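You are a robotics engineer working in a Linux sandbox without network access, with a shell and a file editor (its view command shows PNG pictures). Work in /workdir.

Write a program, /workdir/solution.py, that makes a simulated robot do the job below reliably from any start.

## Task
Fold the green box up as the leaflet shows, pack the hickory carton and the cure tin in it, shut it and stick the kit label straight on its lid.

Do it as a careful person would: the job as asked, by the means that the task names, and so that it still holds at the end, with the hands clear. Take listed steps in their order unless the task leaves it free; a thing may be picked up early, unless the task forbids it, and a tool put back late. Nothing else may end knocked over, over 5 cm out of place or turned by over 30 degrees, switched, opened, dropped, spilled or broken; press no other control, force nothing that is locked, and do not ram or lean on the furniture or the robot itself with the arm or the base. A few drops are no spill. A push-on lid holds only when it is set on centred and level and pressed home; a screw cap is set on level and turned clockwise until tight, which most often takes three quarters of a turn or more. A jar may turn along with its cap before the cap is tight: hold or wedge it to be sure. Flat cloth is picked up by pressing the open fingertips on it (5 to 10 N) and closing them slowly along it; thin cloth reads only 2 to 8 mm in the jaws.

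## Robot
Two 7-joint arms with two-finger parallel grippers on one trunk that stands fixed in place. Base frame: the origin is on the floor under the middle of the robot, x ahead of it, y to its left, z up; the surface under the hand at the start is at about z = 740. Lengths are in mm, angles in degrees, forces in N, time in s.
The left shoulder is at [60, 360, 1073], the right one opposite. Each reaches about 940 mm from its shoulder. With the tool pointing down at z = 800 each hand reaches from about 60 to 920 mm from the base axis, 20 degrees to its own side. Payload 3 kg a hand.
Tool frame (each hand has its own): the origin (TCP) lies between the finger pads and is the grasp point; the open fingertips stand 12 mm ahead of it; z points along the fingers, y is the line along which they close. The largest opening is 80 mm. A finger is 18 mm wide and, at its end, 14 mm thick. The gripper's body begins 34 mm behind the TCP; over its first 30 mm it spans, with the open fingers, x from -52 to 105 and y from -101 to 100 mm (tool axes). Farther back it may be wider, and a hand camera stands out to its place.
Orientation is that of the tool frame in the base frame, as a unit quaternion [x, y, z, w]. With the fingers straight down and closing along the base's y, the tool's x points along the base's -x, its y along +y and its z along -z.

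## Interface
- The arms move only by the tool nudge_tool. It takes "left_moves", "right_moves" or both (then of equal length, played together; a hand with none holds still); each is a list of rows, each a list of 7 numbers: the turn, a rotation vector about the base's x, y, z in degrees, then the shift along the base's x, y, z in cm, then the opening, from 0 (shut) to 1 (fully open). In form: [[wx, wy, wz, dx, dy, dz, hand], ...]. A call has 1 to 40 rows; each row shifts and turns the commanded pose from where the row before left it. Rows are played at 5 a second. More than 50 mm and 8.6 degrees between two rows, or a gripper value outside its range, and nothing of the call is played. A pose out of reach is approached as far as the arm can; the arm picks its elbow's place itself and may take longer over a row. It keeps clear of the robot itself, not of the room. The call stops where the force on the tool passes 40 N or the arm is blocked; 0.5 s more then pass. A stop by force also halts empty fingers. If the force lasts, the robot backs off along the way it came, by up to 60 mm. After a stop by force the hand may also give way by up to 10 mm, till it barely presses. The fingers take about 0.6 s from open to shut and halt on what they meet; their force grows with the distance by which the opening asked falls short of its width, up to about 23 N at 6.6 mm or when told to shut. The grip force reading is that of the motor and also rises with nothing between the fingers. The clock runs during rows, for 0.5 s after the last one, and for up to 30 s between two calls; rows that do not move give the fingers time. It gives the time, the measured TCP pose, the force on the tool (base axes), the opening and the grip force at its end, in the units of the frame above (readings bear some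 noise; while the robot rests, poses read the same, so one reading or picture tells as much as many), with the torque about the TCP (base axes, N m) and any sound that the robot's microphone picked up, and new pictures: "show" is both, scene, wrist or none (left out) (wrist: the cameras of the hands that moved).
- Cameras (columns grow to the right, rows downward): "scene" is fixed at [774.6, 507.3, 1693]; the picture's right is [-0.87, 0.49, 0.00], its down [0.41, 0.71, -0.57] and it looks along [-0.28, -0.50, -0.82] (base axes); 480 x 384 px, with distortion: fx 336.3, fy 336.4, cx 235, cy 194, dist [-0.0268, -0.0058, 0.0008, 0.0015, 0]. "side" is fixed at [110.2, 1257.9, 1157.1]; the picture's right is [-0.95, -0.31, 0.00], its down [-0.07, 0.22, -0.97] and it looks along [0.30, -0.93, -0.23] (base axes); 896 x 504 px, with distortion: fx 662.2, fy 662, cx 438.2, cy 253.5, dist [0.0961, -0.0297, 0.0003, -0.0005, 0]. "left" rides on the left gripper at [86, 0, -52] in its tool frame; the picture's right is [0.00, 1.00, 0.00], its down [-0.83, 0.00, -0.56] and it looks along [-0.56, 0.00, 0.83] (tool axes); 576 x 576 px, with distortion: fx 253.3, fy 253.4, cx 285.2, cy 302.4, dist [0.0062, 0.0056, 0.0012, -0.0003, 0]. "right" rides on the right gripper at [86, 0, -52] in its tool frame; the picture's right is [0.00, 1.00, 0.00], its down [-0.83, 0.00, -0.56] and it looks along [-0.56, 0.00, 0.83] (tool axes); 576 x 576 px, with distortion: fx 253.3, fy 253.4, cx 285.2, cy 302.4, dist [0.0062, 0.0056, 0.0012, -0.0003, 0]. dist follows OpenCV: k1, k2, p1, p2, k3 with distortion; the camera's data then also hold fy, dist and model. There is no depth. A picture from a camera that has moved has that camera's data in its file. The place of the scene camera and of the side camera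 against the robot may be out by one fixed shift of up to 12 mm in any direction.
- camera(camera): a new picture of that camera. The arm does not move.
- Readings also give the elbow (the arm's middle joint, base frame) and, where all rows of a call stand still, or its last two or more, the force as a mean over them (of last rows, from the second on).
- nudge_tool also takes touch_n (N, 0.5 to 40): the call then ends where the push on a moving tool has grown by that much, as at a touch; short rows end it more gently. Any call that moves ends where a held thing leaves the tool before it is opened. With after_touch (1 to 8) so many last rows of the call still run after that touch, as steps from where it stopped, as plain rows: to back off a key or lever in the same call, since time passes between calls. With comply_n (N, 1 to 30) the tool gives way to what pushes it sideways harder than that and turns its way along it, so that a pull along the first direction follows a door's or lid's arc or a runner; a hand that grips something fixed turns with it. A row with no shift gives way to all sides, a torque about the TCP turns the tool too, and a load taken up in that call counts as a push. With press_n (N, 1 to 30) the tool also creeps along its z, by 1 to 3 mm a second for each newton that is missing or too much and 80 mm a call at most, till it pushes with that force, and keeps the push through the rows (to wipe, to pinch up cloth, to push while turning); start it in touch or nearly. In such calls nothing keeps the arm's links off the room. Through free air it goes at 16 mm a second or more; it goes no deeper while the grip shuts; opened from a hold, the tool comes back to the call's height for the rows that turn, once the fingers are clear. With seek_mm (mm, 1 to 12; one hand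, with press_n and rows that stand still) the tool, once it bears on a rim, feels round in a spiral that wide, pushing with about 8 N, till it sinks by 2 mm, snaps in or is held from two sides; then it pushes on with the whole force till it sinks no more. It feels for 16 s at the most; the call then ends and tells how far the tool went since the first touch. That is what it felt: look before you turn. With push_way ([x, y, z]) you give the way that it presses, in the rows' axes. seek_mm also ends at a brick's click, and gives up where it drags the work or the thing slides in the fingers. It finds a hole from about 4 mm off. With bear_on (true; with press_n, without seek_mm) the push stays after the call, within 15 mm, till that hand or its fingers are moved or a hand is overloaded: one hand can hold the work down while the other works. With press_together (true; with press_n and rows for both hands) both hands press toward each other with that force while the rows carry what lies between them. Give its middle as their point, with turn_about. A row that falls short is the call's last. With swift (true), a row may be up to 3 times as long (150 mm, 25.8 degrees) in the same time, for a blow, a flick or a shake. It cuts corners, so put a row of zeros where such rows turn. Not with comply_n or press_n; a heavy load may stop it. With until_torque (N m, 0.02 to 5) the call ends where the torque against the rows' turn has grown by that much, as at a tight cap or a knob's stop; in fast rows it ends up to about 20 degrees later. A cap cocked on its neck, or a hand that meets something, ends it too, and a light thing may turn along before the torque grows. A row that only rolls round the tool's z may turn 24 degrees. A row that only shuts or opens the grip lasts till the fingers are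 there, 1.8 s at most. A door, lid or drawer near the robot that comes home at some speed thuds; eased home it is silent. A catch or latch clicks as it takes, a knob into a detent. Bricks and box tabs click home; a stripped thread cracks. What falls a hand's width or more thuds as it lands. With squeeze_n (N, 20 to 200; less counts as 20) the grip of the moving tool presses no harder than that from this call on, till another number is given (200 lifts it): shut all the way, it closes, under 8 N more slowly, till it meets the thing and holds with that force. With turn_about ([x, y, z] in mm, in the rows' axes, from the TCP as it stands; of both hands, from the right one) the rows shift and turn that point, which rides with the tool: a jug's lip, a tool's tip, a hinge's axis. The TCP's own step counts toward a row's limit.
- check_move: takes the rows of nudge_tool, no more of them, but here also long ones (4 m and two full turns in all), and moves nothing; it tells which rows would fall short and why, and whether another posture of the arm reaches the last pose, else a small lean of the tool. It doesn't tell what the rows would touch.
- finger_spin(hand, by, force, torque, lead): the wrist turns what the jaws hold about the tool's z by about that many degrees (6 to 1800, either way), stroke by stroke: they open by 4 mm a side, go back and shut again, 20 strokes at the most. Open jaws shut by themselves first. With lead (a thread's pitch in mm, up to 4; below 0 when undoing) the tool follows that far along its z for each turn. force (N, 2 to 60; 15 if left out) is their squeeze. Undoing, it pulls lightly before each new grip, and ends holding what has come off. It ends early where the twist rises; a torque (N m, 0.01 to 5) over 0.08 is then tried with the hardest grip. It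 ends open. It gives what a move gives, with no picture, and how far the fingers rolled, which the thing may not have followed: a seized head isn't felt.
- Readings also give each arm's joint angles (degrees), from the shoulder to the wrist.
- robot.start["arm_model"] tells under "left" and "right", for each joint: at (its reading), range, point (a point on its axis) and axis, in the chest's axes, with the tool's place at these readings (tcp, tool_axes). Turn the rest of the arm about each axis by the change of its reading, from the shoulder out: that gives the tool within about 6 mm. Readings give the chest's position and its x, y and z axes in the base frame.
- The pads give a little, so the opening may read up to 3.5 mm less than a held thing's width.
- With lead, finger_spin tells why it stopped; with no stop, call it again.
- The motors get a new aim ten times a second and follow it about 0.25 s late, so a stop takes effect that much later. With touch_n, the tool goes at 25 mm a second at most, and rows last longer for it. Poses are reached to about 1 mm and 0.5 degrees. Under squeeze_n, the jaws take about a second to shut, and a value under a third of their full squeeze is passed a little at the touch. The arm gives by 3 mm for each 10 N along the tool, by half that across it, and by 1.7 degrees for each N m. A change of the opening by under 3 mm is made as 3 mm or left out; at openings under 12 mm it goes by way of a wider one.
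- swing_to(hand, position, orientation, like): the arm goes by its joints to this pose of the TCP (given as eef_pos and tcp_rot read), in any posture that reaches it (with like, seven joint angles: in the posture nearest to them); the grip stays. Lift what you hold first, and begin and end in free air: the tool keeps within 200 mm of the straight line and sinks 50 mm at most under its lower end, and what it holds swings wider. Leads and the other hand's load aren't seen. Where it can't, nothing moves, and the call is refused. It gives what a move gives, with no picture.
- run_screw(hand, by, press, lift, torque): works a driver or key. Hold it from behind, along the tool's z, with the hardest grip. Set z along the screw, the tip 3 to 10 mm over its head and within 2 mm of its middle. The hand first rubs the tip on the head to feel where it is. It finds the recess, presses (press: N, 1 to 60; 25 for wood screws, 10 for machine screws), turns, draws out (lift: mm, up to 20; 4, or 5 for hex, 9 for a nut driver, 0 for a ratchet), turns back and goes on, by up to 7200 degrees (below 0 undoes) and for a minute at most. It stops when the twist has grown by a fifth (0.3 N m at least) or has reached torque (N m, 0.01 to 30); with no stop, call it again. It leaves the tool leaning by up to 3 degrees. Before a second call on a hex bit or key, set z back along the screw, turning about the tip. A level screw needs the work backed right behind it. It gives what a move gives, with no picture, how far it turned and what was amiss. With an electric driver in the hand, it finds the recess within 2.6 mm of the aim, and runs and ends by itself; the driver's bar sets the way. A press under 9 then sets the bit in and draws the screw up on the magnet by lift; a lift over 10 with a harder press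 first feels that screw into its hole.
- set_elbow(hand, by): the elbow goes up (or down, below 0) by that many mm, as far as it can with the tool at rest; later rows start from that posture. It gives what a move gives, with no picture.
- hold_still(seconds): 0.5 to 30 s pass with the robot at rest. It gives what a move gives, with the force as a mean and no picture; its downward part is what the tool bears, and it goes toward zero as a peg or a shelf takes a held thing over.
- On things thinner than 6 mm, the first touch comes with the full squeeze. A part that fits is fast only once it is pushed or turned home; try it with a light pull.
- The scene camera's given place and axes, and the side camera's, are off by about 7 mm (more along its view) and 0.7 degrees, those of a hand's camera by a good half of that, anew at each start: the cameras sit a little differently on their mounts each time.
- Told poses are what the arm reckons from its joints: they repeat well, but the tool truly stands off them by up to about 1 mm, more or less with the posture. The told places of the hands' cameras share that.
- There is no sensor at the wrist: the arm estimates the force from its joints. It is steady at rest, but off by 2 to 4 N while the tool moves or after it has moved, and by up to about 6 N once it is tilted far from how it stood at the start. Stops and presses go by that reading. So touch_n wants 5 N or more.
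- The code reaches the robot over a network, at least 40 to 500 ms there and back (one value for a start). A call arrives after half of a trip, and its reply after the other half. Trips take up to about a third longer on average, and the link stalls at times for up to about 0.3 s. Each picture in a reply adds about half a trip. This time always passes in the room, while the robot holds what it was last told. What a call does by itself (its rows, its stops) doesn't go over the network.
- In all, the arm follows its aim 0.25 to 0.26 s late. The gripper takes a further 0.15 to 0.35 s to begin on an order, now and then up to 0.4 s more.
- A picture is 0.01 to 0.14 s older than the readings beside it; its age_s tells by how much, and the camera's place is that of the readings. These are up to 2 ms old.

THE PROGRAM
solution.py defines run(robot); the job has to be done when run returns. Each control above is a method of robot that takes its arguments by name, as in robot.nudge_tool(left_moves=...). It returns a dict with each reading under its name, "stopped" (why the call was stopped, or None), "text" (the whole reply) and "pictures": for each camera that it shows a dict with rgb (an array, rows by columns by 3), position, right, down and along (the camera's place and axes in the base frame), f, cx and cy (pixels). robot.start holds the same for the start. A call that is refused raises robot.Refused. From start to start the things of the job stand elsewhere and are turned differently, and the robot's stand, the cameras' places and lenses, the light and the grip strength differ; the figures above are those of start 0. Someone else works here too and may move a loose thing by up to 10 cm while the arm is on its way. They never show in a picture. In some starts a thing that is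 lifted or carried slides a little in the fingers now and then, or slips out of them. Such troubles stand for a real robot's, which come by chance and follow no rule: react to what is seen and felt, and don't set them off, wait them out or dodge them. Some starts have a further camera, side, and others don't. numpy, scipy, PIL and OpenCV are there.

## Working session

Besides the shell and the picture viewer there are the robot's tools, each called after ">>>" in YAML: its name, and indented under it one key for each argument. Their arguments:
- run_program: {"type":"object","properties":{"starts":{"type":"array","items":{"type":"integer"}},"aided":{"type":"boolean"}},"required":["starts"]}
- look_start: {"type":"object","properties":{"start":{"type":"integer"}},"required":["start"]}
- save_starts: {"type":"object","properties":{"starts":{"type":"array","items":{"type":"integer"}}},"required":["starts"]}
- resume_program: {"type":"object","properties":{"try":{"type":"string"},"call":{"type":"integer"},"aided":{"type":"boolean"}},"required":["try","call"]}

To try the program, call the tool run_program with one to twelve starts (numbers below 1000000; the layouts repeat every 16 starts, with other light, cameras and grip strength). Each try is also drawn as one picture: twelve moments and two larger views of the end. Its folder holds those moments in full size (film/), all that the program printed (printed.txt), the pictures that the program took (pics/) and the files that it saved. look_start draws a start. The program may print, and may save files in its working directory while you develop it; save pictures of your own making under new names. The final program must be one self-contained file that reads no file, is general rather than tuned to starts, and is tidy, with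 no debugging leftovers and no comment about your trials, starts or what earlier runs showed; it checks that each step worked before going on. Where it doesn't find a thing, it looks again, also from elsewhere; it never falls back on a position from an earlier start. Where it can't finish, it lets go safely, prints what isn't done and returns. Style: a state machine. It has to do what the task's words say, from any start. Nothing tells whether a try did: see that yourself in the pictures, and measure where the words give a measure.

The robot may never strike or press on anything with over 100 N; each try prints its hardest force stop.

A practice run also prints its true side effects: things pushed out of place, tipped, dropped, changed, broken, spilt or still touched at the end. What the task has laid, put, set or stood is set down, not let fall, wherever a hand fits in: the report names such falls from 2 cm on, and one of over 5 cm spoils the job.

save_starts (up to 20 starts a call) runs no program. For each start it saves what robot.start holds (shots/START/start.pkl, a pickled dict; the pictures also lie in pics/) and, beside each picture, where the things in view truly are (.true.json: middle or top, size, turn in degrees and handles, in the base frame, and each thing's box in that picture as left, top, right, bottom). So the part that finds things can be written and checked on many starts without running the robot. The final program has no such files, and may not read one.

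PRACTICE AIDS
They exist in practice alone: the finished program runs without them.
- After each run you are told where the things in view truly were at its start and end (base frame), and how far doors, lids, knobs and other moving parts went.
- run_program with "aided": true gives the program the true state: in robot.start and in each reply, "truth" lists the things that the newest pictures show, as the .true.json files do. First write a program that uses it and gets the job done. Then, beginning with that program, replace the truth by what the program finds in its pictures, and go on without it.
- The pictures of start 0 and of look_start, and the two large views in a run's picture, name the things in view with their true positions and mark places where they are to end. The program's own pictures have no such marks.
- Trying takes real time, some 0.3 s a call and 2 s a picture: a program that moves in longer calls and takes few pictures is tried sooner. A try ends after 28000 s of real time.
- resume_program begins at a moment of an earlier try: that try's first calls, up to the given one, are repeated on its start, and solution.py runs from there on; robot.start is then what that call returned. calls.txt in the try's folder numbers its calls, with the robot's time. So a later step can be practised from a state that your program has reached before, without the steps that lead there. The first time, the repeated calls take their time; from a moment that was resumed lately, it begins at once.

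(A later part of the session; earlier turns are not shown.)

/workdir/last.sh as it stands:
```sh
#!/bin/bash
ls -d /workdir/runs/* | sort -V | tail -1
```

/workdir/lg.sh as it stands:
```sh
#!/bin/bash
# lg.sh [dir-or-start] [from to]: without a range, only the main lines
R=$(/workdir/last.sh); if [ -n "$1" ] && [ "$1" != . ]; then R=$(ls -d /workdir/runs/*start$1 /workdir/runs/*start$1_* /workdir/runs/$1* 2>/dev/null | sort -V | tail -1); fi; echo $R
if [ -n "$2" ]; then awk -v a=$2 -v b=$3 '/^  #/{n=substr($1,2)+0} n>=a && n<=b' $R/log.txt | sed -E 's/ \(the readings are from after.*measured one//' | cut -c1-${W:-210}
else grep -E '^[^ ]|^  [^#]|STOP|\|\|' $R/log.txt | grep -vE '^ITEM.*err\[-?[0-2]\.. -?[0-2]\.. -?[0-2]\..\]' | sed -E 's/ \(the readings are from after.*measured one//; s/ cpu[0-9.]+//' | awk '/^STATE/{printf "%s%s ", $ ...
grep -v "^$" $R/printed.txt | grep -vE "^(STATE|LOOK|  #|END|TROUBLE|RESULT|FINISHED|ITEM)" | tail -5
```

```bash
cd /workdir; cat src/c_vision.py
```

```text
# ---------------------------------------------------------------- pictures

def hand_hulls(gap):
    """Convex parts of a hand, in tool axes from the middle of the fingertips."""
    hulls = [block((-31, 31), (-101, 101), (-112, -45)), block((-52, -31), (-17, 17), (-112, -54)),
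             block((-50, 50), (-50, 50), (-290, -112)), block((80, 106), (-14, 14), (-80, -50)),
             block((31, 86), (-7, 7), (-100, -75))]
    for side in (-1, 1):
        inner = side * gap / 2
        hulls.append(block((-9, 9), (inner, inner + side * 14), (-20, 0)))
        hulls.append(np.vstack([block((-9, 9), (inner, inner + side * 15), [-18]),
                                block((-11, 11), (inner, inner + side * 28), [-46])]))
    return hulls


class View:
    """One picture of a hand camera. mount is that camera's turn and shift from its told place."""

    def __init__(self, arms, side, mount):
        shot = arms.reading["pictures"][HAND[side]]
        self.side, self.mount = side, mount
        self.told_eye = vec(*shot["position"]) - Z * TABLE_Z
        self.told_axes = np.array([shot["right"], shot["down"], shot["along"]]).T
        self.focal = vec(shot["f"], shot.get("fy", shot["f"]))
        self.centre = vec(shot["cx"], shot["cy"])
        self.distortion = shot.get("dist", [0] * 5)
        rgb = cv2.GaussianBlur(np.asarray(shot["rgb"], np.float32), (0, 0), 0.7)
        self.size = rgb.shape[:2]
        self.hidden = self._robot_mask(arms)
        self.rgb, self.table_light = self._balanced(rgb)
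        red, green, blue = np.moveaxis(self.rgb, 2, 0)
        self.light = self.rgb.mean(axis=2)
        self.greenness = green - (red + blue) / 2
        self.green = (green - np.maximum(red, blue) > 3 + 0.12 * green) & ~self.hidden

    def _robot_mask(self, arms):
        hulls = []
        for side in SIDES:
            tip, turn, gap = arms.on_table(side)
            parts = [turn.apply(hull) + tip for hull in hand_hulls(gap)]
            if side == self.side:
                hulls += parts[-4:]
            else:
                wrist, elbow = tip - turn.apply(Z) * 230, vec(*arms.reading[HAND[side] + "_elbow"]) - Z * TABLE_Z
                cube = block(*[(-65, 65)] * 3)
                hulls += parts + [cube + spot for spot in np.linspace(wrist, elbow, 6)]
        mask = cv2.dilate(self.paint(hulls), np.ones((15, 15), np.uint8)) > 0
        mask[int(self.centre[1] + 0.8 * self.focal[1]):] = True
        return mask

    def _balanced(self, rgb):
        """The picture with its colour cast taken out, so that the table is grey, and how light that is."""
        pixels = rgb[::4, ::4][~self.hidden[::4, ::4]]
        top = pixels.max(axis=1)
        grey = pixels[(np.ptp(pixels, axis=1) < 0.2 * top) & (top > 60) & (top < 245)]
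        if len(grey) < 200:
            return rgb, 200.0
        cast = np.median(grey / grey.mean(axis=1, keepdims=True), axis=0).astype(np.float32)
        return rgb / cast, float(np.percentile(grey.mean(axis=1), 60))

    @property
    def eye(self):
        return self.told_eye + self.told_axes @ self.mount[3:]

    def project(self, points, limit=1.9):
        """Pixels of table points; those too far off the axis give NaN."""
        axes = self.told_axes @ Rotation.from_rotvec(self.mount[:3], degrees=True).as_matrix()
        seen = (points - self.eye) @ axes
        x, y = np.moveaxis(seen[..., :2] / np.maximum(seen[..., 2:], 1e-3), -1, 0)
        square = np.minimum(x * x + y * y, 4.0)
        k1, k2, p1, p2, k3 = self.distortion
        gain = 1 + square * (k1 + square * (k2 + square * k3))
        gain = np.where((seen[..., 2] > 5) & (np.hypot(x, y) < limit), gain, np.nan)
        bent = np.stack([x * gain + 2 * p1 * x * y + p2 * (square + 2 * x * x),
                         y * gain + 2 * p2 * x * y + p1 * (square + 2 * y * y)], axis=-1)
        return bent * self.focal + self.centre

    def over_table(self, edge):
        """The pixels that do not look past the table's near edge."""
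        spots = (np.dstack(np.meshgrid(*map(np.arange, self.size[::-1]))) - self.centre) / self.focal
        rays = np.dstack([spots, np.ones(self.size)]) @ self.told_axes.T
        return (rays[..., 2] < 0) & ((edge + 8 - self.eye[0]) * rays[..., 2] > -self.eye[2] * rays[..., 0])

    def outline(self, points, outs, tangents):
        """Pixels of outline points, and the outline's outward normals in the picture."""
        pixels = self.project(points)
        normals = unit(self.project(points + tangents) - pixels)[:, ::-1] * vec(1, -1)
        return pixels, normals * np.sign(np.sum(normals * (self.project(points + outs) - pixels), axis=1))[:, None]

    def paint(self, hulls, shrink=1):
        """A mask of convex bodies, at 1/shrink of the picture's size."""
        mask = np.zeros((self.size[0] // shrink, self.size[1] // shrink), np.uint8)
        pixels = (self.project(np.vstack(hulls), limit=8) + 0.5) / shrink - 0.5
        for part in np.split(pixels, np.cumsum([len(hull) for hull in hulls])[:-1]):
            part = part[np.isfinite(part[:, 0])]
            if len(part) > 2:
                cv2.fillConvexPoly(mask, cv2.convexHull((part * 16).astype(np.int32)), 1, shift=4)
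        return mask

    def sample(self, image, pixels):
        """Values of an image at pixels; NaN outside the picture and behind the robot."""
        spots = np.nan_to_num(pixels, nan=-9).astype(np.float32)
        known = np.where(self.hidden, np.nan, image).astype(np.float32)
        return cv2.remap(known, spots, None, cv2.INTER_LINEAR, borderValue=np.nan)


class Plan:
    """A grid over the table, on which pictures are laid out as seen from above."""

    CELL = 4.0
    xs, ys = np.arange(100, 1100, CELL), np.arange(-800, 900, CELL)

    @classmethod
    def layers(cls, views, feature, height):
        grid = np.stack(np.meshgrid(cls.xs, cls.ys, [height], indexing="ij"), axis=-1)[:, :, 0]
        return np.array([view.sample(feature(view), view.project(grid)) for view in views])

    @classmethod
    def votes(cls, views, feature, height):
        """From -1 where no view shows the feature to 1 where all do; 0 where none sees the spot."""
        layers = 2 * cls.layers(views, feature, height) - 1
        return (np.nansum(layers, axis=0) / np.maximum(np.isfinite(layers).sum(axis=0), 1)).astype(np.float32)

    @classmethod
    def stencil(cls, hulls, yaw, radius):
        size = int(radius / cls.CELL)
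        mask = np.zeros((2 * size + 1, 2 * size + 1), np.uint8)
        for hull in hulls:
            cells = rot(Z, yaw).apply(hull)[:, 1::-1] / cls.CELL + size
            cv2.fillConvexPoly(mask, cv2.convexHull((cells * 16).astype(np.int32)), 1, shift=4)
        return mask.astype(np.float32)

    @classmethod
    def cover(cls, hulls):
        """The cells under convex bodies."""
        mask = np.zeros((len(cls.xs), len(cls.ys)), np.uint8)
        for hull in hulls:
            cells = (hull[:, 1::-1] - (cls.ys[0], cls.xs[0])) / cls.CELL
            cv2.fillConvexPoly(mask, cv2.convexHull((cells * 16).astype(np.int32)), 1, shift=4)
        return mask > 0

    @classmethod
    def best_pose(cls, score, yaws):
        """The pose with the highest value among the maps score(yaw), and that value."""
        best = (-np.inf, None)
        for yaw in yaws:
            values = score(yaw)
            i, j = np.unravel_index(np.argmax(values), values.shape)
            if values[i, j] > best[0]:
                best = (values[i, j], vec(cls.xs[i], cls.ys[j], yaw))
        return best[::-1]


def correlate(image, stencil):
    return cv2.filter2D(image, -1, stencil, borderType=cv2.BORDER_CONSTANT)


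# ---------------------------------------------------------------- fitting shapes to pictures

def edge_offsets(view, image, pixels, normals, reach, falling):
    """How far out along each normal the best edge lies, and how steep it is.

    Where falling is set, only a fall of the image's value toward the outside counts.
    """
    steps = np.arange(-reach - 1, reach + 1.1, 0.5)
    line = pixels[:, None] + normals[:, None] * steps[:, None]
    beside = normals[:, None, ::-1] * vec(1.5, -1.5)
    profile = np.mean([view.sample(image, line + k * beside) for k in (-1, 0, 1)], axis=0)
    fall = (profile[:, :-2] - profile[:, 2:])
    fall = np.where(falling[:, None], fall, np.abs(fall))
    seen = np.isfinite(fall).all(axis=1)
    fall = np.nan_to_num(fall)
    peak = 1 + np.argmax((fall * (1 - 0.5 * (steps[1:-1] / reach) ** 2))[:, 1:-1], axis=1)
    before, top, after = (fall[np.arange(len(fall)), peak + k] for k in (-1, 0, 1))
    fine = np.clip((after - before) / np.maximum(2 * (2 * top - before - after), 1e-3), -1, 1)
    return steps[peak + 1] + 0.5 * fine, np.where(seen, top, np.nan)


def find_edges(shape, view, reach):
    """Match the shape's outline to a view: chosen points, their normals, targets and weights."""
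    points, outs, tangents = shape.rims(view.eye)
    pixels, normals = view.outline(points, outs, tangents)
    image, clear, faint = shape.contrast(view, points, outs, tangents)
    chosen = np.flatnonzero((clear | faint) & np.isfinite(normals[:, 0]))
    if len(chosen) == 0:
        return chosen, np.zeros((0, 2)), np.zeros((0, 2)), np.zeros(0)
    pixels, normals, clear = pixels[chosen], normals[chosen], clear[chosen]
    offsets, steepness = edge_offsets(view, image, pixels, normals, reach, clear)
    weights = np.clip(steepness / 3 - 0.5, 0, 1) * np.where(clear, 1, 0.4)
    seen = np.isfinite(weights)
    return chosen[seen], normals[seen], (pixels + normals * offsets[:, None])[seen], weights[seen]


def fit_edges(shape, views, spread, reaches=(8, 5, 3, 3), mounts=()):
    """Move the shape's outline onto the edges in the views; spread is how unsure its state is.

    The camera mounts that are given are fitted along. Returns the share of edge points that agree.
    """
    free = np.flatnonzero(spread)
    knobs = [(shape.state, k) for k in free] + [(mount, k) for mount in mounts for k in range(6)]
    doubt = np.r_[spread[free], np.tile([0.5, 0.5, 0.5, 4, 4, 4], len(mounts))]
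    prior = np.r_[shape.state[free], np.zeros(6 * len(mounts))]

    def misses(matches):
        return np.concatenate([np.sum(normals * (view.project(shape.rims(view.eye)[0][chosen]) - targets), axis=1)
                               for view, (chosen, normals, targets, _) in zip(views, matches)])

    for reach in reaches:
        matches = [find_edges(shape, view, reach) for view in views]
        weights = np.concatenate([match[3] for match in matches])
        miss = np.nan_to_num(misses(matches))
        if len(miss) < 12:
            return 0.0
        slopes = []
        for values, k in knobs:
            values[k] += 0.1
            slopes.append(np.nan_to_num(misses(matches) - miss) / 0.1)
            values[k] -= 0.1
        slopes, change = np.array(slopes).T, np.zeros(len(knobs))
        drift = prior - [values[k] for values, k in knobs]
        for scale in np.geomspace(reach / 2, max(0.7, reach / 6), 6):
            trust = weights / (1 + ((miss + slopes @ change) / scale) ** 2) ** 2
            change = np.linalg.solve(slopes.T @ (slopes * trust[:, None]) + np.diag(4 / doubt ** 2),
                                     4 * drift / doubt ** 2 - slopes.T @ (trust * miss))
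        for (values, k), delta in zip(knobs, change):
            values[k] += delta
    return float(np.mean((np.abs(miss + slopes @ change) < 1.5) & (weights > 0.1)))


def mismatch_with(views, feature, shrink=3):
    """A function that tells how badly convex bodies cover a feature: 0 is best, 1 is worst."""
    def small(mask):
        return cv2.resize(mask.astype(np.float32), None, fx=1 / shrink, fy=1 / shrink, interpolation=cv2.INTER_AREA)

    wanted = [(small(feature(view) & ~view.hidden), small(~view.hidden)) for view in views]

    def mismatch(hulls):
        shared = either = 1e-6
        for view, (mask, known) in zip(views, wanted):
            painted = view.paint(hulls, shrink) * known
            shared += np.minimum(painted, mask).sum()
            either += np.maximum(painted, mask).sum()
        return 1 - shared / either

    return mismatch


def descend(cost, state, steps, rounds=4):
    """Lower cost() by changing state in place, one entry at a time, in steps that shrink."""
    best = cost()
    for scale in 0.5 ** np.arange(rounds):
        for _ in range(4):
            before = best
            for k in np.flatnonzero(steps):
                for step in (steps[k] * scale, -steps[k] * scale):
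                    while True:
                        state[k] += step
                        value = cost()
                        if value > best - 1e-5:
                            state[k] -= step
                            break
                        best = value
            if best == before:
                break
    return best


def find_blank(views):
    """The flat blank, searched for all over the table; None if it is not there."""
    votes = Plan.votes(views, lambda view: view.green, CARD)
    hulls = Box.flat(TABLE).hulls()
    pose, score = Plan.best_pose(lambda yaw: correlate(votes, Plan.stencil(hulls, yaw, 340)), range(-180, 180, 4))
    return Box.flat(pose) if score > 0.5 * Plan.stencil(hulls, 0, 340).sum() else None


def edge_support(box, views, crease):
    """How much steeper the pictures are along a panel's outline than beside it."""
    total = 0.0
    for view in views:
        points, outs, tangents = box.rims(view.eye)
        own = RIM_OWNER == SLOT[crease]
        points, outs, tangents = points[own], outs[own], tangents[own]
        image, clear, faint = box.contrast(view, points, outs, tangents)
        pixels, normals = view.outline(points, outs, tangents)
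        shows = (clear | faint) & np.isfinite(normals[:, 0])
        if shows.any():
            steepness = edge_offsets(view, image, pixels[shows], normals[shows], 1, clear[shows])[1]
            total += np.nansum(np.clip(steepness / 5, 0, 1) - 0.5)
    return total


def follow_box(box, views, worked):
    """Bring the box up to date from the views. Returns the share of its outline that they confirm.

    The box holds what the last move should have made of it. The creases in worked may stand at any
    angle, and the move may also have failed and left all as it was last seen.
    """
    mismatch = mismatch_with(views, lambda view: view.green)
    loose = np.array([crease not in box.firm for crease in SLOT])
    spread = np.r_[10, 10, 5, 5.0 * loose]

    def cost():
        return mismatch(box.hulls())

    def scan(crease, step):
        costs = {}
        for angle in np.arange(-42 * (crease == "lid" or crease[0] == "front ear"), 111, step):
            box[crease] = angle
            costs[angle] = cost() - 5e-4 * edge_support(box, views, crease) * (step < 5)
        box[crease] = min(costs, key=costs.get)

    def settle():
        descend(cost, box.state, (16, 16, 6), 3)
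        for crease in worked:
            scan(crease, 6)
        descend(cost, box.state, np.r_[4, 4, 2, 4.0 * loose * [crease in LARGE_CREASES for crease in SLOT]], 2)
        fit_edges(box, views, spread, (6, 4))
        for crease in worked:
            if crease not in LARGE_CREASES:
                scan(crease, 3)
        return fit_edges(box, views, spread, (4, 3, 3))

    expected = box.state.copy()
    agreement = settle()
    if agreement < 0.55:
        box.state[:] = expected
        costs = {}
        for offset in block(range(-120, 121, 40), range(-120, 121, 40), range(-45, 46, 15)):
            box.state[:3] = expected[:3] + offset
            costs[tuple(box.pose)] = cost()
        box.state[:3] = min(costs, key=costs.get)
        agreement = settle()
    if worked:
        done, merit = box.state.copy(), agreement - cost()
        box.state[3:] = np.where(loose, box.last_seen[3:], 90)
        if (undone := settle()) - cost() > merit + 0.03:
            agreement = undone
        else:
            box.state[:] = done
    if agreement > 0.5:
        box.last_seen = box.state.copy()
    else:
        box.state[:] = expected
    return agreement


def is_bare_table(view):
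    slope = np.hypot(*np.gradient(np.log(cv2.GaussianBlur(view.light, (0, 0), 1.2) + 10)))
    smooth = cv2.dilate(slope, np.ones((3, 3), np.uint8)) < 0.035
    return smooth & (np.ptp(view.rgb, axis=2) < 6 + 0.1 * view.light) & (view.light > 0.42 * view.table_light)


def find_table_edge(views):
    """The x of the table's near edge."""
    votes = Plan.votes(views, lambda view: is_bare_table(view) | view.green, 0)
    profile = votes[:, np.abs(Plan.ys - 100) < 450].mean(axis=1)
    rise = np.convolve(profile, np.r_[np.ones(12), -np.ones(12)], "same")
    return float(Plan.xs[12 + np.argmax(rise[12:len(rise) // 2])]) - Plan.CELL


def find_label(views, edge):
    """The label on its dark feeder; None if it is not there."""
    def stencil(yaw):
        label = Plan.stencil([slab(LABEL_WIDTH - 8, LABEL_LENGTH - 8, 0, 0)], yaw, 120)
        rest = Plan.stencil([FEEDER], yaw, 120) * (1 - Plan.stencil([slab(LABEL_WIDTH, LABEL_LENGTH, 0, 0)], yaw, 120))
        return (rest / rest.sum() - label / label.sum()) / 2

    votes = Plan.votes(views, lambda view: (view.light < 0.6 * view.table_light) & ~view.green, FEEDER_HEIGHT)
    votes[Plan.xs < edge] = -1
    pose, score = Plan.best_pose(lambda yaw: correlate(votes, stencil(yaw)), range(-180, 180, 5))
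    if score < 0.6:
        return None
    label = Label(pose, FEEDER_HEIGHT)
    return label if fit_edges(label, views, vec(8, 8, 5, 2), (6, 4, 3, 3)) > 0.6 else None


def find_item(item, views, edge, base=0.0):
    """How the item lies on the table, flat or on its side; None if it is not seen."""
    def stencil(size, yaw):
        top = Plan.stencil([slab(size[0], size[1], 0, 0)], yaw, 110)
        ring = Plan.stencil([slab(size[0] + 44, size[1] + 44, 0, 0)], yaw, 110) - top
        return (top / top.sum() - ring / ring.sum()) / 2

    length, width, height = item.size
    coloured, found = {view: item.colour(view) & view.over_table(edge) for view in views}, []
    for size in ((length, width, height), (length, height, width)):
        votes = Plan.votes(views, coloured.get, base + size[2])
        pose, score = Plan.best_pose(lambda yaw: correlate(votes, stencil(size, yaw)), range(-90, 90, 10))
        if score < 0.45:
            continue
        near = [placed(pose, slab(size[0] + 50, size[1] + 50, base, base + 60))]
        mismatch = mismatch_with(views, lambda view: solid(coloured[view]) & (view.paint(near) > 0), 1)
        shape = slab(size[0], size[1], base, base + size[2])
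        found.append((descend(lambda: mismatch([placed(pose, shape)]), pose, (3, 3, 4), 3), Lie(pose, size)))
    worst, lie = min(found, key=lambda entry: entry[0], default=(1, None))
    return lie if worst < 0.4 else None


def lies_in_box(item, views, pose):
    """Whether the item shows in the open box at this pose, and nowhere on or beside its walls."""
    inside = near = 0
    for view in views:
        coloured = ndimage.binary_opening(item.colour(view) & view.over_table(pose[0] - 80) & ~view.hidden)
        inside += (coloured * view.paint([placed(pose, slab(2 * WALL_U, 2 * HALF_V, 0, 56))])).sum()
        near += (coloured * view.paint([placed(pose, slab(2 * WALL_U + 30, 2 * HALF_V + 30, 0, 100))])).sum()
    return inside > max(400, 0.9 * near)


def solid(mask):
    """The mask with the print on a thing filled in."""
    return ndimage.binary_fill_holes(cv2.morphologyEx(mask.astype(np.uint8), cv2.MORPH_CLOSE, np.ones((5, 5), np.uint8)))


class Room:
    """How far each spot is from the nearest thing that stands up from the table, or from what was not seen."""

    def __init__(self, views, edge, low_things, tall_things):
        bare = (np.nan_to_num(Plan.layers(views, is_bare_table, 0)) > 0.9).any(axis=0)
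        bare |= ndimage.binary_dilation(Plan.cover(low_things), iterations=5)
        bare[Plan.xs < edge + 20] = True
        taken = ndimage.binary_opening(~bare, np.ones((2, 2))) | Plan.cover(tall_things)
        self.distance = (ndimage.distance_transform_edt(~taken) - ndimage.distance_transform_edt(taken)) * Plan.CELL

    def clearance(self, points):
        cells = (points[..., :2] - (Plan.xs[0], Plan.ys[0])) / Plan.CELL
        return ndimage.map_coordinates(self.distance, np.moveaxis(cells, -1, 0), order=1, mode="nearest")
```

```bash
cd /workdir; W=330 ./lg.sh 113_start145 293 330
```

```text
/workdir/runs/113_start145
  #293 swing_to (array([-1, 10, 8, 132, 0, 50, -96]), array([-0, -16, 0, 132, 22, 66, -100]))
STATE shut #293 t=813
  #294 shut_lid:1342 t=815 | r[329.8 60.2 199.7] F[-1 -0 1] g79.9 ## lid=-28 tk=52 Lw=93 RT=88 Rw=92 box[-1 0] y-0
  #295 shut_lid:1343 t=818 | l[-0.5 125.9 195.4] F[0 -0 1] g70.0 ## B=91 lid=-28 tk=52 Lw=93 RT=88 Rw=92 box[-1 0] y-0
  #296 drive:1334 t=820 | l[-0.4 123.8 184.1] F[-1 0 3] g70.0 ## B=91 lid=-30 tk=61 Lw=93 RT=88 Rw=92 box[-1 0] y-0
  #297 drive:1334 t=823 | l[-0.7 76.9 177.3] F[-0 0 1] g70.0 ## B=91 lid=-20 tk=75 Lw=93 RT=88 Rw=92 box[-1 0] y-0
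  #298 drive:1334 t=825 | l[-0.9 44.4 196.8] F[-1 2 0] g70.0 ## B=91 lid=-10 tk=54 Lw=93 RT=88 Rw=92 box[-1 -1] y-0 tilt2
  #299 drive:1334 t=828 | l[-0.4 0.5 167.6] F[-1 -1 3] g70.0 ## F=90 B=91 lid=8 tk=69 Lw=93 RT=88 Rw=92 box[-1 -17] y-1
  #300 shut_lid:1348 t=834 | r[20.3 75.7 42.6] F[-0 2 1] g79.9 ## B=91 lid=7 tk=69 Lw=93 RT=88 Rw=92 box[-1 -16] y-1
  #301 drive:1334 t=835 | l[-0.3 -15.5 149.2] F[-0 0 2] g56.3 ## F=90 B=91 lid=22 tk=69 Lw=93 RT=88 Rw=92 box[-1 -16] y-1
  #302 drive:1334 t=837 | l[0.7 -22.2 137.6] F[-5 -1 26] g51.8 J[24 10 10 141 -57 17 -3][-3 62 42 83 -7 66 -154] ## F=90 B=89 lid=40 tk=71 Lw=93 RT=88 Rw=92 box[0 -25] y-0 tilt8
  #303 drive:1334 t=839 | l[0.7 -28.9 117.6] F[-3 -1 20] g57.1 J[28 13 6 140 -76 16 16][-3 62 42 83 -7 66 -154] ## F=90 B=88 lid=64 tk=61 Lw=93 RT=88 Rw=92 box[0 -23] y-0 tilt18
  #304 drive:1334 t=841 | l[0.8 -33.1 110.3] F[-7 -8 38] g57.4 ## F=90 B=85 lid=70 tk=60 Lw=93 RT=88 Rw=92 box[0 -24] y-0 tilt15
  #305 drive:1334 t=842 | l[1.5 -30.2 117.3] F[-4 -0 16] g53.5 STOP: stopped in row 2 (left hand): the force on the tool passed its limit at 47 N ## F=90 B=87 lid=60 tk=69 Lw=93 RT=88 Rw=92 box[1 -24] y-0 tilt13
TROUBLE shut stopped in row 2 (left hand): the force on the tool passed its limit at 47 N
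shut: stopped in row 2 (left hand): the force on the tool passed its limit at 47 N
  #306 let_go:1468 t=846 | l[439.8 47.9 281.5] F[1 0 1] g77.0 ## B=90 lid=37 tk=54 Lw=93 RT=88 Rw=92 box[489 48] y-90
  #307 let_go:1468 t=850 | r[602.5 15.1 290.2] F[1 -0 -1] g79.9 ## F=90 B=90 lid=37 tk=54 Lw=93 RT=88 Rw=92 box[489 48] y-90
  #308 swing_to (array([26, 10, 8, 72, 0, 50, -148]), array([4, 41, 32, 72, 11, 91, -155]))
STATE shut #308 t=852
  #309 snap:1478 t=856 | l[-250.6 20.4 361.4] F[-1 -1 1] g79.9 | r[250.6 19.0 359.3] F[1 -0 1] g79.9 ## lid=37 tk=54 Lw=93 RT=88 Rw=92 box[1 -12] y0
LOOK #309 q=0.87 [489 48 -90] cpu0.7 err[-0.4 -0.1 0.1] F=90 B=90 lid=37 tk=55
  #310 swing_to (array([-1, 10, 8, 132, 0, 50, -84]), array([-2, -16, 2, 131, 22, 67, -100]))
  #311 shut_lid:1342 t=862 | r[330.6 60.1 200.7] F[-1 1 1] g79.9 ## lid=37 tk=54 Lw=93 RT=88 Rw=92 box[-0 0] y-0
  #312 shut_lid:1343 t=866 | l[0.1 -8.9 182.4] F[-0 -2 2] g70.0 ## F=90 B=90 lid=37 tk=54 Lw=93 RT=88 Rw=92 box[-0 0] y-0
  #313 drive:1334 t=867 | l[-0.1 -10.4 170.6] F[-1 -1 3] g70.0 ## F=90 B=90 lid=37 tk=55 Lw=93 RT=88 Rw=92 box[-0 0] y-0
  #314 drive:1334 t=871 | l[0.0 77.5 219.2] F[-1 -1 1] g70.0 ## B=90 lid=37 tk=54 Lw=93 RT=88 Rw=92 box[-0 0] y-0
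  #315 drive:1334 t=873 | l[0.4 44.2 196.3] F[-0 0 1] g70.0 ## B=90 lid=37 tk=54 Lw=93 RT=88 Rw=92 box[-0 0] y-0
  #316 drive:1334 t=876 | l[0.1 1.9 167.2] F[-0 0 3] g70.0 ## F=90 B=90 lid=44 tk=56 Lw=93 RT=88 Rw=92 box[-0 0] y-0
  #317 shut_lid:1348 t=881 | r[19.9 76.3 42.7] F[0 5 1] g79.9 ## B=90 lid=44 tk=58 Lw=93 RT=88 Rw=92 box[-0 0] y-0
  #318 drive:1334 t=883 | l[0.4 -16.1 149.9] F[-1 -3 6] g56.3 ## F=90 B=90 lid=52 tk=67 Lw=93 RT=88 Rw=92 box[-0 1] y-0
  #319 drive:1334 t=885 | l[1.2 -29.4 123.2] F[0 -14 9] g40.1 J[21 11 15 142 -49 18 -9][-5 62 44 86 -9 64 -153] ## F=90 B=89 lid=66 tk=93 Lw=93 RT=88 Rw=92 box[1 2] y-0 tilt2
  #320 drive:1334 t=887 | l[0.9 -36.5 106.9] F[-3 -14 9] g40.3 J[26 13 9 142 -71 16 11][-5 62 44 86 -9 64 -153] ## F=90 B=89 lid=73 tk=89 Lw=93 RT=88 Rw=92 box[1 4] y-0
  #321 drive:1334 t=889 | l[0.9 -39.5 91.5] F[-2 -12 6] g44.8 J[29 15 7 140 -83 17 24][-5 62 44 86 -9 64 -153] ## F=91 B=90 lid=80 tk=82 Lw=93 RT=88 Rw=92 box[1 5] y-0
  #322 drive:1334 t=890 | l[0.9 -39.9 80.9] F[-3 -13 12] g51.8 J[29 17 7 139 -86 17 28][-5 62 44 86 -9 64 -153] ## F=91 B=91 lid=84 tk=71 Lw=93 RT=88 Rw=92 box[1 5] y-1
  #323 shut_lid:1354 t=892 | l[-0.2 -48.2 72.7] F[-1 1 3] g69.8 J[28 18 8 140 -81 16 23][-5 62 44 87 -9 64 -153] ## F=91 B=91 lid=83 tk=60 Lw=93 RT=88 Rw=92 box[1 1] y-0
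  #324 shut_lid:1355 t=894 | l[-0.2 -53.0 64.0] F[1 -1 5] g70.0 J[17 19 18 141 -50 16 -8][-5 62 44 87 -9 64 -153] ## F=91 B=91 lid=87 tk=50 Lw=93 RT=88 Rw=92 box[1 1] y-0
  #325 shut_lid:1356 t=898 | r[260.8 60.4 219.0] F[0 1 0] g79.9 ## F=91 lid=87 tk=49 Lw=93 RT=88 Rw=92 box[-0 1] y-0
  #326 shut_lid:1357 t=901 | l[0.2 -53.0 63.0] F[-2 -1 11] g70.0 J[18 20 17 141 -52 15 -6][-30 2 47 133 -2 46 -116] ## F=91 lid=87 tk=45 Lw=93 RT=88 Rw=92 box[1 1] y-0
  #327 shut_lid:1358 t=903 | l[-60.3 -75.3 196.6] F[0 -1 1] g69.8 ## F=91 lid=55 tk=45 Lw=93 RT=88 Rw=92 box[1 -1] y-0
STATE shut #327 t=903
  #328 snap:1478 t=907 | l[-250.4 20.2 359.0] F[0 -1 1] g79.9 | r[250.5 20.2 360.5] F[1 -1 -0] g79.9 ## lid=55 tk=45 Lw=93 RT=88 Rw=92 box[1 -1] y0
LOOK #328 q=0.90 [487 47 -90] cpu0.7 err[-1.4 0.2 -0.3] F=90 B=90 lid=56 tk=44
  #329 swing_to (array([11, 10, 8, 131, 0, 50, -98]), array([15, -17, -2, 133, 22, 61, -87]))
  #330 shut_lid:1342 t=913 | r[330.7 59.7 200.5] F[-1 -0 1] g79.9 ## lid=55 tk=45 Lw=93 RT=88 Rw=92 box[0 1] y0
```

```bash
cd /workdir; for s in 144 146; do W=300 ./lg.sh 113_start$s 288 310 | sed -E 's/ J\[[^]]*\]\[[^]]*\]//; s/Lw=[0-9]+ //; s/RT=[0-9]+ //; s/Rw=[0-9]+ //'; done;  W=300 ./lg.sh 113_start149 275 292 | sed -E 's/ J\[[^]]*\]\[[^]]*\]//; s/Lw=[0-9]+ //; s/RT=[0-9]+ //; s/Rw=[0-9]+ //'
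```

```text
/workdir/runs/113_start144
  #288 swing_to (array([3, 10, 8, 132, 0, 50, -87]), array([6, -16, -2, 132, 21, 65, -95]))
STATE shut #288 t=721
  #289 shut_lid:1342 t=724 | r[330.9 59.8 200.2] F[-1 -1 -2] g79.5 ## lid=-27 tk=52 box[1 -1] y0
  #290 shut_lid:1343 t=727 | l[0.8 165.4 231.2] F[2 -1 2] g69.6 ## B=91 lid=-27 tk=52 box[1 -1] y0
  #291 drive:1334 t=728 | l[0.0 152.8 228.3] F[0 -0 -0] g69.6 ## B=91 lid=-27 tk=52 box[1 -1] y0
  #292 drive:1334 t=731 | l[0.1 79.4 223.0] F[0 0 1] g69.4 ## B=91 lid=-5 tk=64 box[1 -1] y0
  #293 drive:1334 t=734 | l[0.4 44.3 197.3] F[-1 0 3] g69.6 ## B=91 lid=7 tk=80 box[1 -1] y0
  #294 drive:1334 t=737 | l[0.4 0.8 167.4] F[1 -2 3] g69.7 ## F=89 B=91 lid=30 tk=90 box[1 -1] y0
  #295 shut_lid:1348 t=743 | r[18.8 87.8 42.0] F[-0 -1 1] g79.5 || right hand out of reach, approached as far as the arm can: row 17 (row 17: the arm would meet the other arm; short by 12.0 mm and 0.0 degrees) ## B=91 lid=30 tk=89 Rw=91
TROUBLE shut out of reach
shut: out of reach
  #296 let_go:1468 t=746 | l[493.0 17.6 290.4] F[-1 -0 -1] g79.7 ## B=91 lid=4 tk=54 box[503 21] y-70
  #297 let_go:1468 t=750 | r[618.8 27.5 270.4] F[-1 0 -1] g79.5 || right hand out of reach, approached as far as the arm can: row 17 (row 17: the arm is stretched; short by 19.0 mm and 0.0 degrees) ## F=89 B=91 lid=4 tk=54 box[50
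letting go: out of reach
STATE shut #297 t=750
  #298 snap:1478 t=756 | l[-250.8 19.9 359.4] F[-0 -1 0] g79.7 | r[249.7 19.7 359.6] F[-0 -1 -1] g79.5 ## lid=4 tk=54 box[1 2] y20
LOOK #298 q=0.80 [502 23 -70] cpu0.7 err[-0.8 1.8 -0.1] F=90 B=90 lid=5 tk=53
  #299 swing_to (array([7, 10, 8, 129, 0, 50, -108]), array([13, -15, -4, 131, 21, 62, -90]))
  #300 shut_lid:1342 t=762 | r[330.2 60.1 200.3] F[-1 0 -1] g79.5 ## lid=4 tk=54 box[2 0] y0
  #301 shut_lid:1343 t=766 | l[1.2 70.8 232.0] F[0 -1 2] g69.6 ## B=91 lid=4 tk=54 box[2 0] y0
  #302 drive:1334 t=767 | l[0.4 62.5 222.2] F[-0 -2 1] g69.6 ## B=91 lid=4 tk=54 box[2 0] y0
  #303 drive:1334 t=769 | l[-0.2 78.0 220.0] F[0 -2 1] g69.6 ## B=91 lid=4 tk=54 box[2 0] y0
  #304 drive:1334 t=771 | l[0.4 44.3 197.5] F[1 -0 2] g69.7 ## B=91 lid=14 tk=69 box[2 0] y0
  #305 drive:1334 t=774 | l[1.2 0.8 168.3] F[1 -1 2] g69.7 ## F=90 B=91 lid=36 tk=80 box[3 -0] y0
  #306 shut_lid:1348 t=780 | r[20.1 87.1 42.2] F[-1 0 1] g79.5 || right hand out of reach, approached as far as the arm can: row 17 (row 17: the arm would meet the other arm; short by 12.0 mm and 0.0 degrees) ## B=91 lid=37 tk=77 
TROUBLE shut out of reach
shut: out of reach
  #307 let_go:1468 t=782 | l[503.1 22.6 168.2] F[-1 0 2] g79.7 || left hand out of reach, approached as far as the arm can: row 4 (row 4: the arm would meet the other arm; short by 16.0 mm and 0.0 degrees) ## B=91 lid=38 tk=70 box
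letting go: out of reach
  #308 let_go:1468 t=786 | r[619.2 29.0 261.9] F[-2 2 -2] g79.5 || right hand out of reach, approached as far as the arm can: row 16 (row 16: the arm is stretched; short by 9.0 mm and 0.0 degrees) ## F=90 B=91 lid=38 tk=69 box[50
letting go: out of reach
STATE shut #308 t=786
  #309 snap:1478 t=792 | l[-250.3 20.1 360.1] F[-0 -2 1] g79.7 | r[250.2 20.4 359.5] F[-2 0 0] g79.5 ## lid=9 tk=54 box[-23 -5] y15
LOOK #309 q=0.75 [496 47 -75] cpu0.7 err[-0.6 1.5 -0.2] F=90 B=90 lid=10 tk=53
  #310 swing_to (array([2, 10, 8, 132, 0, 50, -92]), array([5, -16, -2, 131, 21, 65, -96]))
/workdir/runs/113_start146
  #288 swing_to (array([8, 10, 8, 138, 0, 50, -83]), array([10, -22, -1, 137, 22, 63, -91]))
STATE shut #288 t=726
  #289 shut_lid:1342 t=729 | r[329.8 60.6 200.1] F[-1 -1 0] g80.0 ## lid=-27 tk=51 box[-0 1] y-0
  #290 shut_lid:1343 t=732 | l[0.6 166.0 230.8] F[0 -0 2] g69.9 ## B=91 lid=-27 tk=51 box[-0 1] y-0
  #291 drive:1334 t=733 | l[0.3 153.2 227.9] F[1 -1 1] g69.9 ## B=91 lid=-27 tk=52 box[-0 1] y-0
  #292 drive:1334 t=736 | l[-0.2 78.7 223.2] F[-0 -0 -0] g69.9 ## B=91 lid=-3 tk=62 box[-0 1] y-0
  #293 drive:1334 t=739 | l[0.1 43.1 197.5] F[1 -1 2] g69.9 ## B=91 lid=9 tk=78 box[-0 1] y-0
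  #294 drive:1334 t=742 | l[0.1 0.1 168.1] F[2 -2 2] g70.1 ## F=90 B=91 lid=31 tk=87 box[-0 1] y-0
  #295 shut_lid:1348 t=747 | r[17.9 75.0 42.2] F[-0 2 -0] g80.0 ## B=91 lid=30 tk=89 box[-1 0] y-0
  #296 drive:1334 t=749 | l[0.2 -16.6 149.8] F[-3 -4 3] g55.6 ## F=90 B=91 lid=38 tk=96 box[-1 0] y-0
  #297 drive:1334 t=751 | l[0.4 -27.8 125.1] F[0 -1 2] g39.1 STOP: stopped in row 6 (left hand): the held thing left the tool; the commanded pose is now the measured one ## F=90 B=91 lid=48 tk=111 box[-1 0] y-0
TROUBLE shut stopped in row 6 (left hand): the held thing left the tool; the commanded pose is now the measured one
shut: stopped in row 6 (left hand): the held thing left the tool; the commanded pose is now the measured one
  #298 let_go:1468 t=755 | l[425.5 4.1 288.9] F[1 0 -2] g63.1 ## B=91 lid=17 tk=60 box[467 20] y-70
  #299 swing_to (array([37, 10, 8, 135, 0, 50, -11]), array([24, -8, 24, 135, -20, 47, -8]))
  #300 let_go:1468 t=760 | r[574.2 22.4 290.2] F[2 -1 -1] g80.0 ## F=90 B=91 lid=17 tk=60 box[467 20] y-70
  #301 swing_to (array([28, 10, 8, 62, 0, 50, -151]), array([12, 44, 27, 63, 7, 104, -169]))
STATE shut #301 t=762
  #302 snap:1478 t=766 | l[-250.1 20.4 360.1] F[0 -2 0] g80.0 | r[250.2 18.7 360.1] F[-2 -1 1] g80.0 ## lid=17 tk=60 box[-1 -0] y20
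LOOK #302 q=0.85 [466 19 -70] cpu0.7 err[-1.1 -0.8 -0.1] F=90 B=90 lid=18 tk=60
  #303 swing_to (array([3, 10, 8, 138, 0, 50, -88]), array([-1, -22, 4, 137, 24, 66, -97]))
  #304 shut_lid:1342 t=772 | r[330.0 60.6 200.2] F[-2 -1 0] g80.0 ## lid=17 tk=60 box[-0 1] y0
  #305 shut_lid:1343 t=775 | l[0.4 32.4 212.3] F[-1 -2 -1] g69.9 ## F=90 B=91 lid=17 tk=60 box[-0 1] y0
  #306 drive:1334 t=776 | l[-0.1 29.0 200.9] F[1 0 1] g69.9 ## F=90 B=91 lid=17 tk=61 box[-0 1] y0
  #307 drive:1334 t=779 | l[0.2 76.1 214.9] F[-1 -1 -1] g69.9 ## B=91 lid=17 tk=60 box[-0 1] y0
  #308 drive:1334 t=781 | l[0.1 44.7 196.9] F[-0 -1 0] g69.9 ## B=91 lid=17 tk=61 box[-0 1] y0
  #309 drive:1334 t=783 | l[1.0 1.1 167.0] F[1 -2 2] g70.1 ## F=90 B=91 lid=39 tk=74 box[1 1] y0
  #310 shut_lid:1348 t=789 | r[18.7 75.5 43.5] F[-0 2 -2] g80.0 ## B=91 lid=38 tk=76 box[1 1] y0
/workdir/runs/113_start149
  #275 swing_to (array([3, 10, 8, 132, 0, 50, -88]), array([6, -16, -2, 131, 21, 65, -95]))
STATE shut #275 t=741
  #276 shut_lid:1342 t=744 | r[330.5 60.0 199.7] F[-0 -2 1] g79.9 ## lid=-27 tk=52 LT=85 box[1 -1] y-0
  #277 shut_lid:1343 t=748 | l[0.0 165.1 231.8] F[1 -2 2] g69.7 ## B=91 lid=-27 tk=52 LT=85 LI=94 box[1 -1] y-0
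  #278 drive:1334 t=749 | l[-0.7 152.4 228.3] F[0 1 1] g69.7 ## B=91 lid=-27 tk=52 LT=85 LI=94 box[1 -1] y-0
  #279 drive:1334 t=752 | l[0.0 80.1 222.7] F[0 -2 3] g69.7 ## B=91 lid=-6 tk=65 LT=85 LI=94 box[1 -1] y-0
  #280 drive:1334 t=754 | l[-0.4 44.6 197.4] F[-1 -1 3] g69.7 ## B=91 lid=7 tk=81 LT=85 LI=94 box[1 -1] y-0
  #281 drive:1334 t=757 | l[-0.2 1.4 167.2] F[1 -2 3] g69.7 ## F=90 B=91 lid=29 tk=93 LT=85 LI=94 box[1 -1] y-0
  #282 shut_lid:1348 t=764 | r[20.2 86.8 42.4] F[-1 1 0] g79.9 || right hand out of reach, approached as far as the arm can: row 17 (row 17: the arm would meet the other arm; short by 12.0 mm and 0.0 degrees) ## B=91 lid=29 tk=92 LT=85 
  #283 drive:1334 t=765 | l[-0.0 -14.6 149.7] F[-0 -1 2] g55.8 ## F=90 B=91 lid=40 tk=87 box[0 9] y1
  #284 drive:1334 t=769 | l[-0.6 -26.0 124.0] F[-1 -2 4] g39.8 STOP: stopped in row 6 (left hand): the held thing left the tool; the commanded pose is now the measured one ## F=90 B=91 lid=54 tk=93 LT=85 box[-1 12] y-0
TROUBLE shut stopped in row 6 (left hand): the held thing left the tool; the commanded pose is now the measured one
shut: stopped in row 6 (left hand): the held thing left the tool; the commanded pose is now the measured one
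  #285 let_go:1468 t=773 | l[461.2 7.0 289.3] F[-1 0 1] g63.9 ## B=91 lid=24 tk=55 LI=94 box[512 26] y-70
  #286 let_go:1468 t=777 | r[617.0 27.1 270.3] F[0 3 0] g79.9 || right hand out of reach, approached as far as the arm can: row 17 (row 17: the arm is stretched; short by 20.0 mm and 0.0 degrees) ## F=90 B=91 lid=24 tk=55 LT=85 bo
letting go: out of reach
STATE shut #286 t=777
  #287 snap:1478 t=783 | l[-249.8 20.2 360.5] F[1 -2 -0] g79.9 | r[249.7 18.9 359.6] F[1 -1 0] g79.9 ## lid=24 tk=55 LT=85 box[-5 11] y20
LOOK #287 q=0.74 [512 27 -69] cpu0.8 err[-0.2 0.9 0.7] F=90 B=90 lid=25 tk=54 LT=90(85)
  #288 swing_to (array([2, 10, 8, 132, 0, 50, -91]), array([6, -16, -2, 132, 22, 65, -96]))
  #289 swing_to (array([7, 10, 8, 132, 0, 50, -69]), array([14, -16, -4, 132, 21, 62, -90]))
  #290 shut_lid:1342 t=793 | r[330.3 60.8 200.8] F[-0 -2 1] g79.9 ## lid=24 tk=55 LT=85 box[1 -0] y-1
  #291 shut_lid:1343 t=797 | l[0.7 18.8 206.9] F[0 -1 4] g69.7 ## F=90 B=91 lid=24 tk=55 LT=85 LI=94 box[1 -0] y-1
  #292 drive:1334 t=798 | l[-0.1 14.4 194.5] F[-0 -2 1] g69.7 ## F=90 B=91 lid=24 tk=55 LT=85 LI=94 box[1 -0] y-1
```

```bash
cd /workdir; W=300 ./lg.sh 113_start145 272 294 | sed -E 's/ J\[[^]]*\]\[[^]]*\]//; s/Lw=[0-9]+ //; s/RT=[0-9]+ //; s/Rw=[0-9]+ //'; ls runs/113_start145/*.pkl | tail -12; cat dev/lk.py
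```

```text
/workdir/runs/113_start145
  #272 fold_wing:1312 t=756 | r[260.3 40.5 279.4] F[-1 1 0] g59.8 ## F=90 B=91 lid=9 box[2 0] y0
  #273 unpinch:1040 t=760 | l[-200.3 26.4 309.3] F[1 -0 2] g44.6 ## lid=2 box[2 0] y0
STATE fold_wings #273 t=760
  #274 snap:1478 t=763 | l[-249.4 20.1 359.5] F[0 1 -0] g79.6 | r[250.0 20.0 360.3] F[1 -1 -1] g79.7 ## lid=2 box[2 0] y0
LOOK #274 q=0.83 [501 206 -90] cpu1.1 err[-0.5 0.7 0.4] F=90 B=90 lid=3
  #275 swing_to (array([-20, 10, 8, 125, 0, 50, -114]), array([-5, -11, -13, 125, 17, 73, -114]))
STATE fold_tuck #275 t=765
  #276 pinch_front_wall:1055 t=769 | l[-35.1 -68.6 81.9] F[-1 -1 1] g55.6 ## F=90 B=91 lid=2 box[1 0] y-0
  #277 pinch_front_wall:1057 t=772 | l[-36.6 -67.1 42.4] F[-1 0 1] g55.6 ## F=90 B=91 lid=2 box[1 0] y-0
  #278 pinch_front_wall:1058 t=773 | l[-36.7 -66.6 41.7] F[0 -1 0] g55.6 ## F=90 B=91 lid=2 box[1 0] y-0
  #279 pinch:1032 t=775 | l[-36.3 -66.6 41.7] F[1 -0 0] g2.9 ## F=90 B=91 lid=2 box[-0 0] y1
  #280 fold_tuck:1775 t=776 | l[-36.3 -66.4 41.6] F[-1 -3 11] g2.9 ## F=90 B=91 lid=2 box[-0 0] y1
  #281 hold_by_tuck:1286 t=780 | r[45.1 56.0 229.9] F[0 -1 1] g63.7 ## F=90 B=91 lid=2 box[-0 0] y1
  #282 pinch:1032 t=782 | r[44.4 55.7 229.6] F[1 -1 0] g2.9 ## F=90 B=91 lid=2 tk=2 box[-0 0] y1
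  #283 hold_by_tuck:1290 t=783 | r[45.6 72.1 229.7] F[-2 -1 -0] g2.9 ## F=90 B=90 lid=-2 box[1 0] y-0
  #284 hold_by_tuck:1291 t=785 | r[45.8 73.0 229.5] F[-1 -0 8] g2.9 ## F=90 B=90 lid=-2 box[1 0] y-0
  #285 fold_tuck:1317 t=790 | r[46.0 166.7 140.6] F[1 1 5] g2.9 ## F=90 B=89 lid=-68 tk=107 box[1 0] y-0
  #286 fold_tuck:1318 t=792 | r[45.6 107.5 213.1] F[1 1 3] g2.9 ## F=90 B=91 lid=-27 tk=52 box[1 0] y-0
  #287 unpinch:1040 t=797 | r[245.6 86.7 290.2] F[-1 -2 -1] g45.4 ## F=90 B=91 box[1 0] y-0
  #288 carry_box:1065 t=798 | l[-35.9 -68.1 42.8] F[-1 -2 -1] g2.9 ## F=90 B=91 box[1 -2] y-0 tilt1
  #289 carry_box:1067 t=801 | l[-36.0 -66.3 46.3] F[-2 1 -2] g2.9 ## F=88 B=91 tk=52 box[0 0] y0 tilt2
  #290 carry_box:1068 t=803 | l[-36.1 -66.3 43.0] F[-0 0 0] g2.9 ## F=89 B=91 tk=52 box[0 0] y0 tilt1
  #291 unpinch:1040 t=807 | l[-194.2 -101.6 131.7] F[0 -1 0] g44.5 ## F=90 lid=-28 tk=52 box[0 1] y0
STATE fold_tuck #291 t=807
  #292 snap:1478 t=810 | l[-250.2 19.9 360.3] F[-1 -1 1] g79.9 | r[251.0 20.1 360.3] F[0 -1 -0] g79.9 ## lid=-28 tk=52 box[0 1] y0
LOOK #292 q=0.84 [501 49 -90] cpu1.0 err[-0.4 -0.6 0.1] F=90 B=90 lid=-26 tk=118(52) Lw=94
  #293 swing_to (array([-1, 10, 8, 132, 0, 50, -96]), array([-0, -16, 0, 132, 22, 66, -100]))
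STATE shut #293 t=813
  #294 shut_lid:1342 t=815 | r[329.8 60.2 199.7] F[-1 -0 1] g79.9 ## lid=-28 tk=52 box[-1 0] y-0
runs/113_start145/look223.pkl
runs/113_start145/look237.pkl
runs/113_start145/look251.pkl
runs/113_start145/look261.pkl
runs/113_start145/look274.pkl
runs/113_start145/look292.pkl
runs/113_start145/look309.pkl
runs/113_start145/look328.pkl
runs/113_start145/look348.pkl
runs/113_start145/look367.pkl
runs/113_start145/look373.pkl
runs/113_start145/look378.pkl
"""lk.py look.pkl [refit]: overlay of a saved look"""
exec(open('/workdir/dev/off.py').read())
NAMES = {'front': 'front wall', 'back': 'back wall', 'lid': 'lid', 'tuck': 'tuck flap', 'outer': 'outer wall', 'rim': 'wall top', 'inner': 'inner wall', 'front ear': 'front ear', 'back ear': 'back ear', 'wing': 'lid wing'}
SH = {'front': 'F', 'back': 'B', 'lid': 'lid', 'tuck': 'tk', 'outer': 'O', 'rim': 'T', 'inner': 'I', 'front ear': 'fe', 'back ear': 'be', 'wing': 'w'}
tn = lambda c: 'green box '+(NAMES[c] if isinstance(c, str) else HAND[c[1]]+' '+NAMES[c[0]])
sh = lambda c: SH[c] if isinstance(c, str) else HAND[c[1]][0].upper()+SH[c[0]]
def load(f):
    d = pickle.load(open(f, 'rb')); r = d['reading']
    for p in r['pictures'].values(): p['rgb'] = cv2.imdecode(p['rgb'], 1)
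    d['views'] = views_of([r], d['mounts']); d['fresh'] = {t['name']: t for t in r.get('truth') or []}
    return d
def true_box(d):
    b = Box(d['result']); T = d['fresh']
    if 'green box' in T: b.state[:3] = (*T['green box']['centre'][:2], T['green box']['yaw'])
    for c in SLOT:
        if tn(c) in T: b[c] = T[tn(c)]['now']
    return b
def show(b, d):
    t = true_box(d); e = b.pose-t.pose
    return 'err[%.1f %.1f %.1f] ' % (e[0], e[1], wrap(e[2]))+' '.join('%s=%.0f' % (sh(c), b[c])+('(%.0f)' % t[c] if abs(t[c]-b[c]) > 3 else '') for c in SLOT if abs(t[c]-b[c]) > 3 or c in d['worked'])
def crop(v, b, size=600):
    im = overlay(v, b, 576); px = v.project(np.vstack(b.hulls())); lo, hi = np.nanmin(px, 0), np.nanmax(px, 0); c = (lo+hi)/2; r = max(hi-lo)/2+15
    return cv2.warpAffine(im, np.array([[1, 0, r-c[0]], [0, 1, r-c[1]]])*size/(2*r), (size, size), flags=cv2.INTER_CUBIC)
if __name__ == '__main__':
    ims = []
    for f in [a for a in sys.argv[1:] if a.endswith('.pkl')]:
        d = load(f); b = Box(d['result'])
        if 'refit' in sys.argv: b = Box(d['prior']); b.firm = d.get('firm', set()); b.last_seen = d.get('last_seen', b.state); print('q=%.2f' % follow_box(b, d['views'], d['worked']), end=' ')
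        if 'true' in sys.argv: b = true_box(d)
        print(f[-25:], show(b, d)); ims += [crop(v, b) for v in d['views']]
    save(ims, 2 if len(ims) <= 4 else 4)
```

```bash
cd /workdir; python3 dev/lk.py runs/113_start145/look292.pkl
```

```text
/113_start145/look292.pkl err[-0.4 -0.6 0.1] lid=-26 tk=118(52)
```

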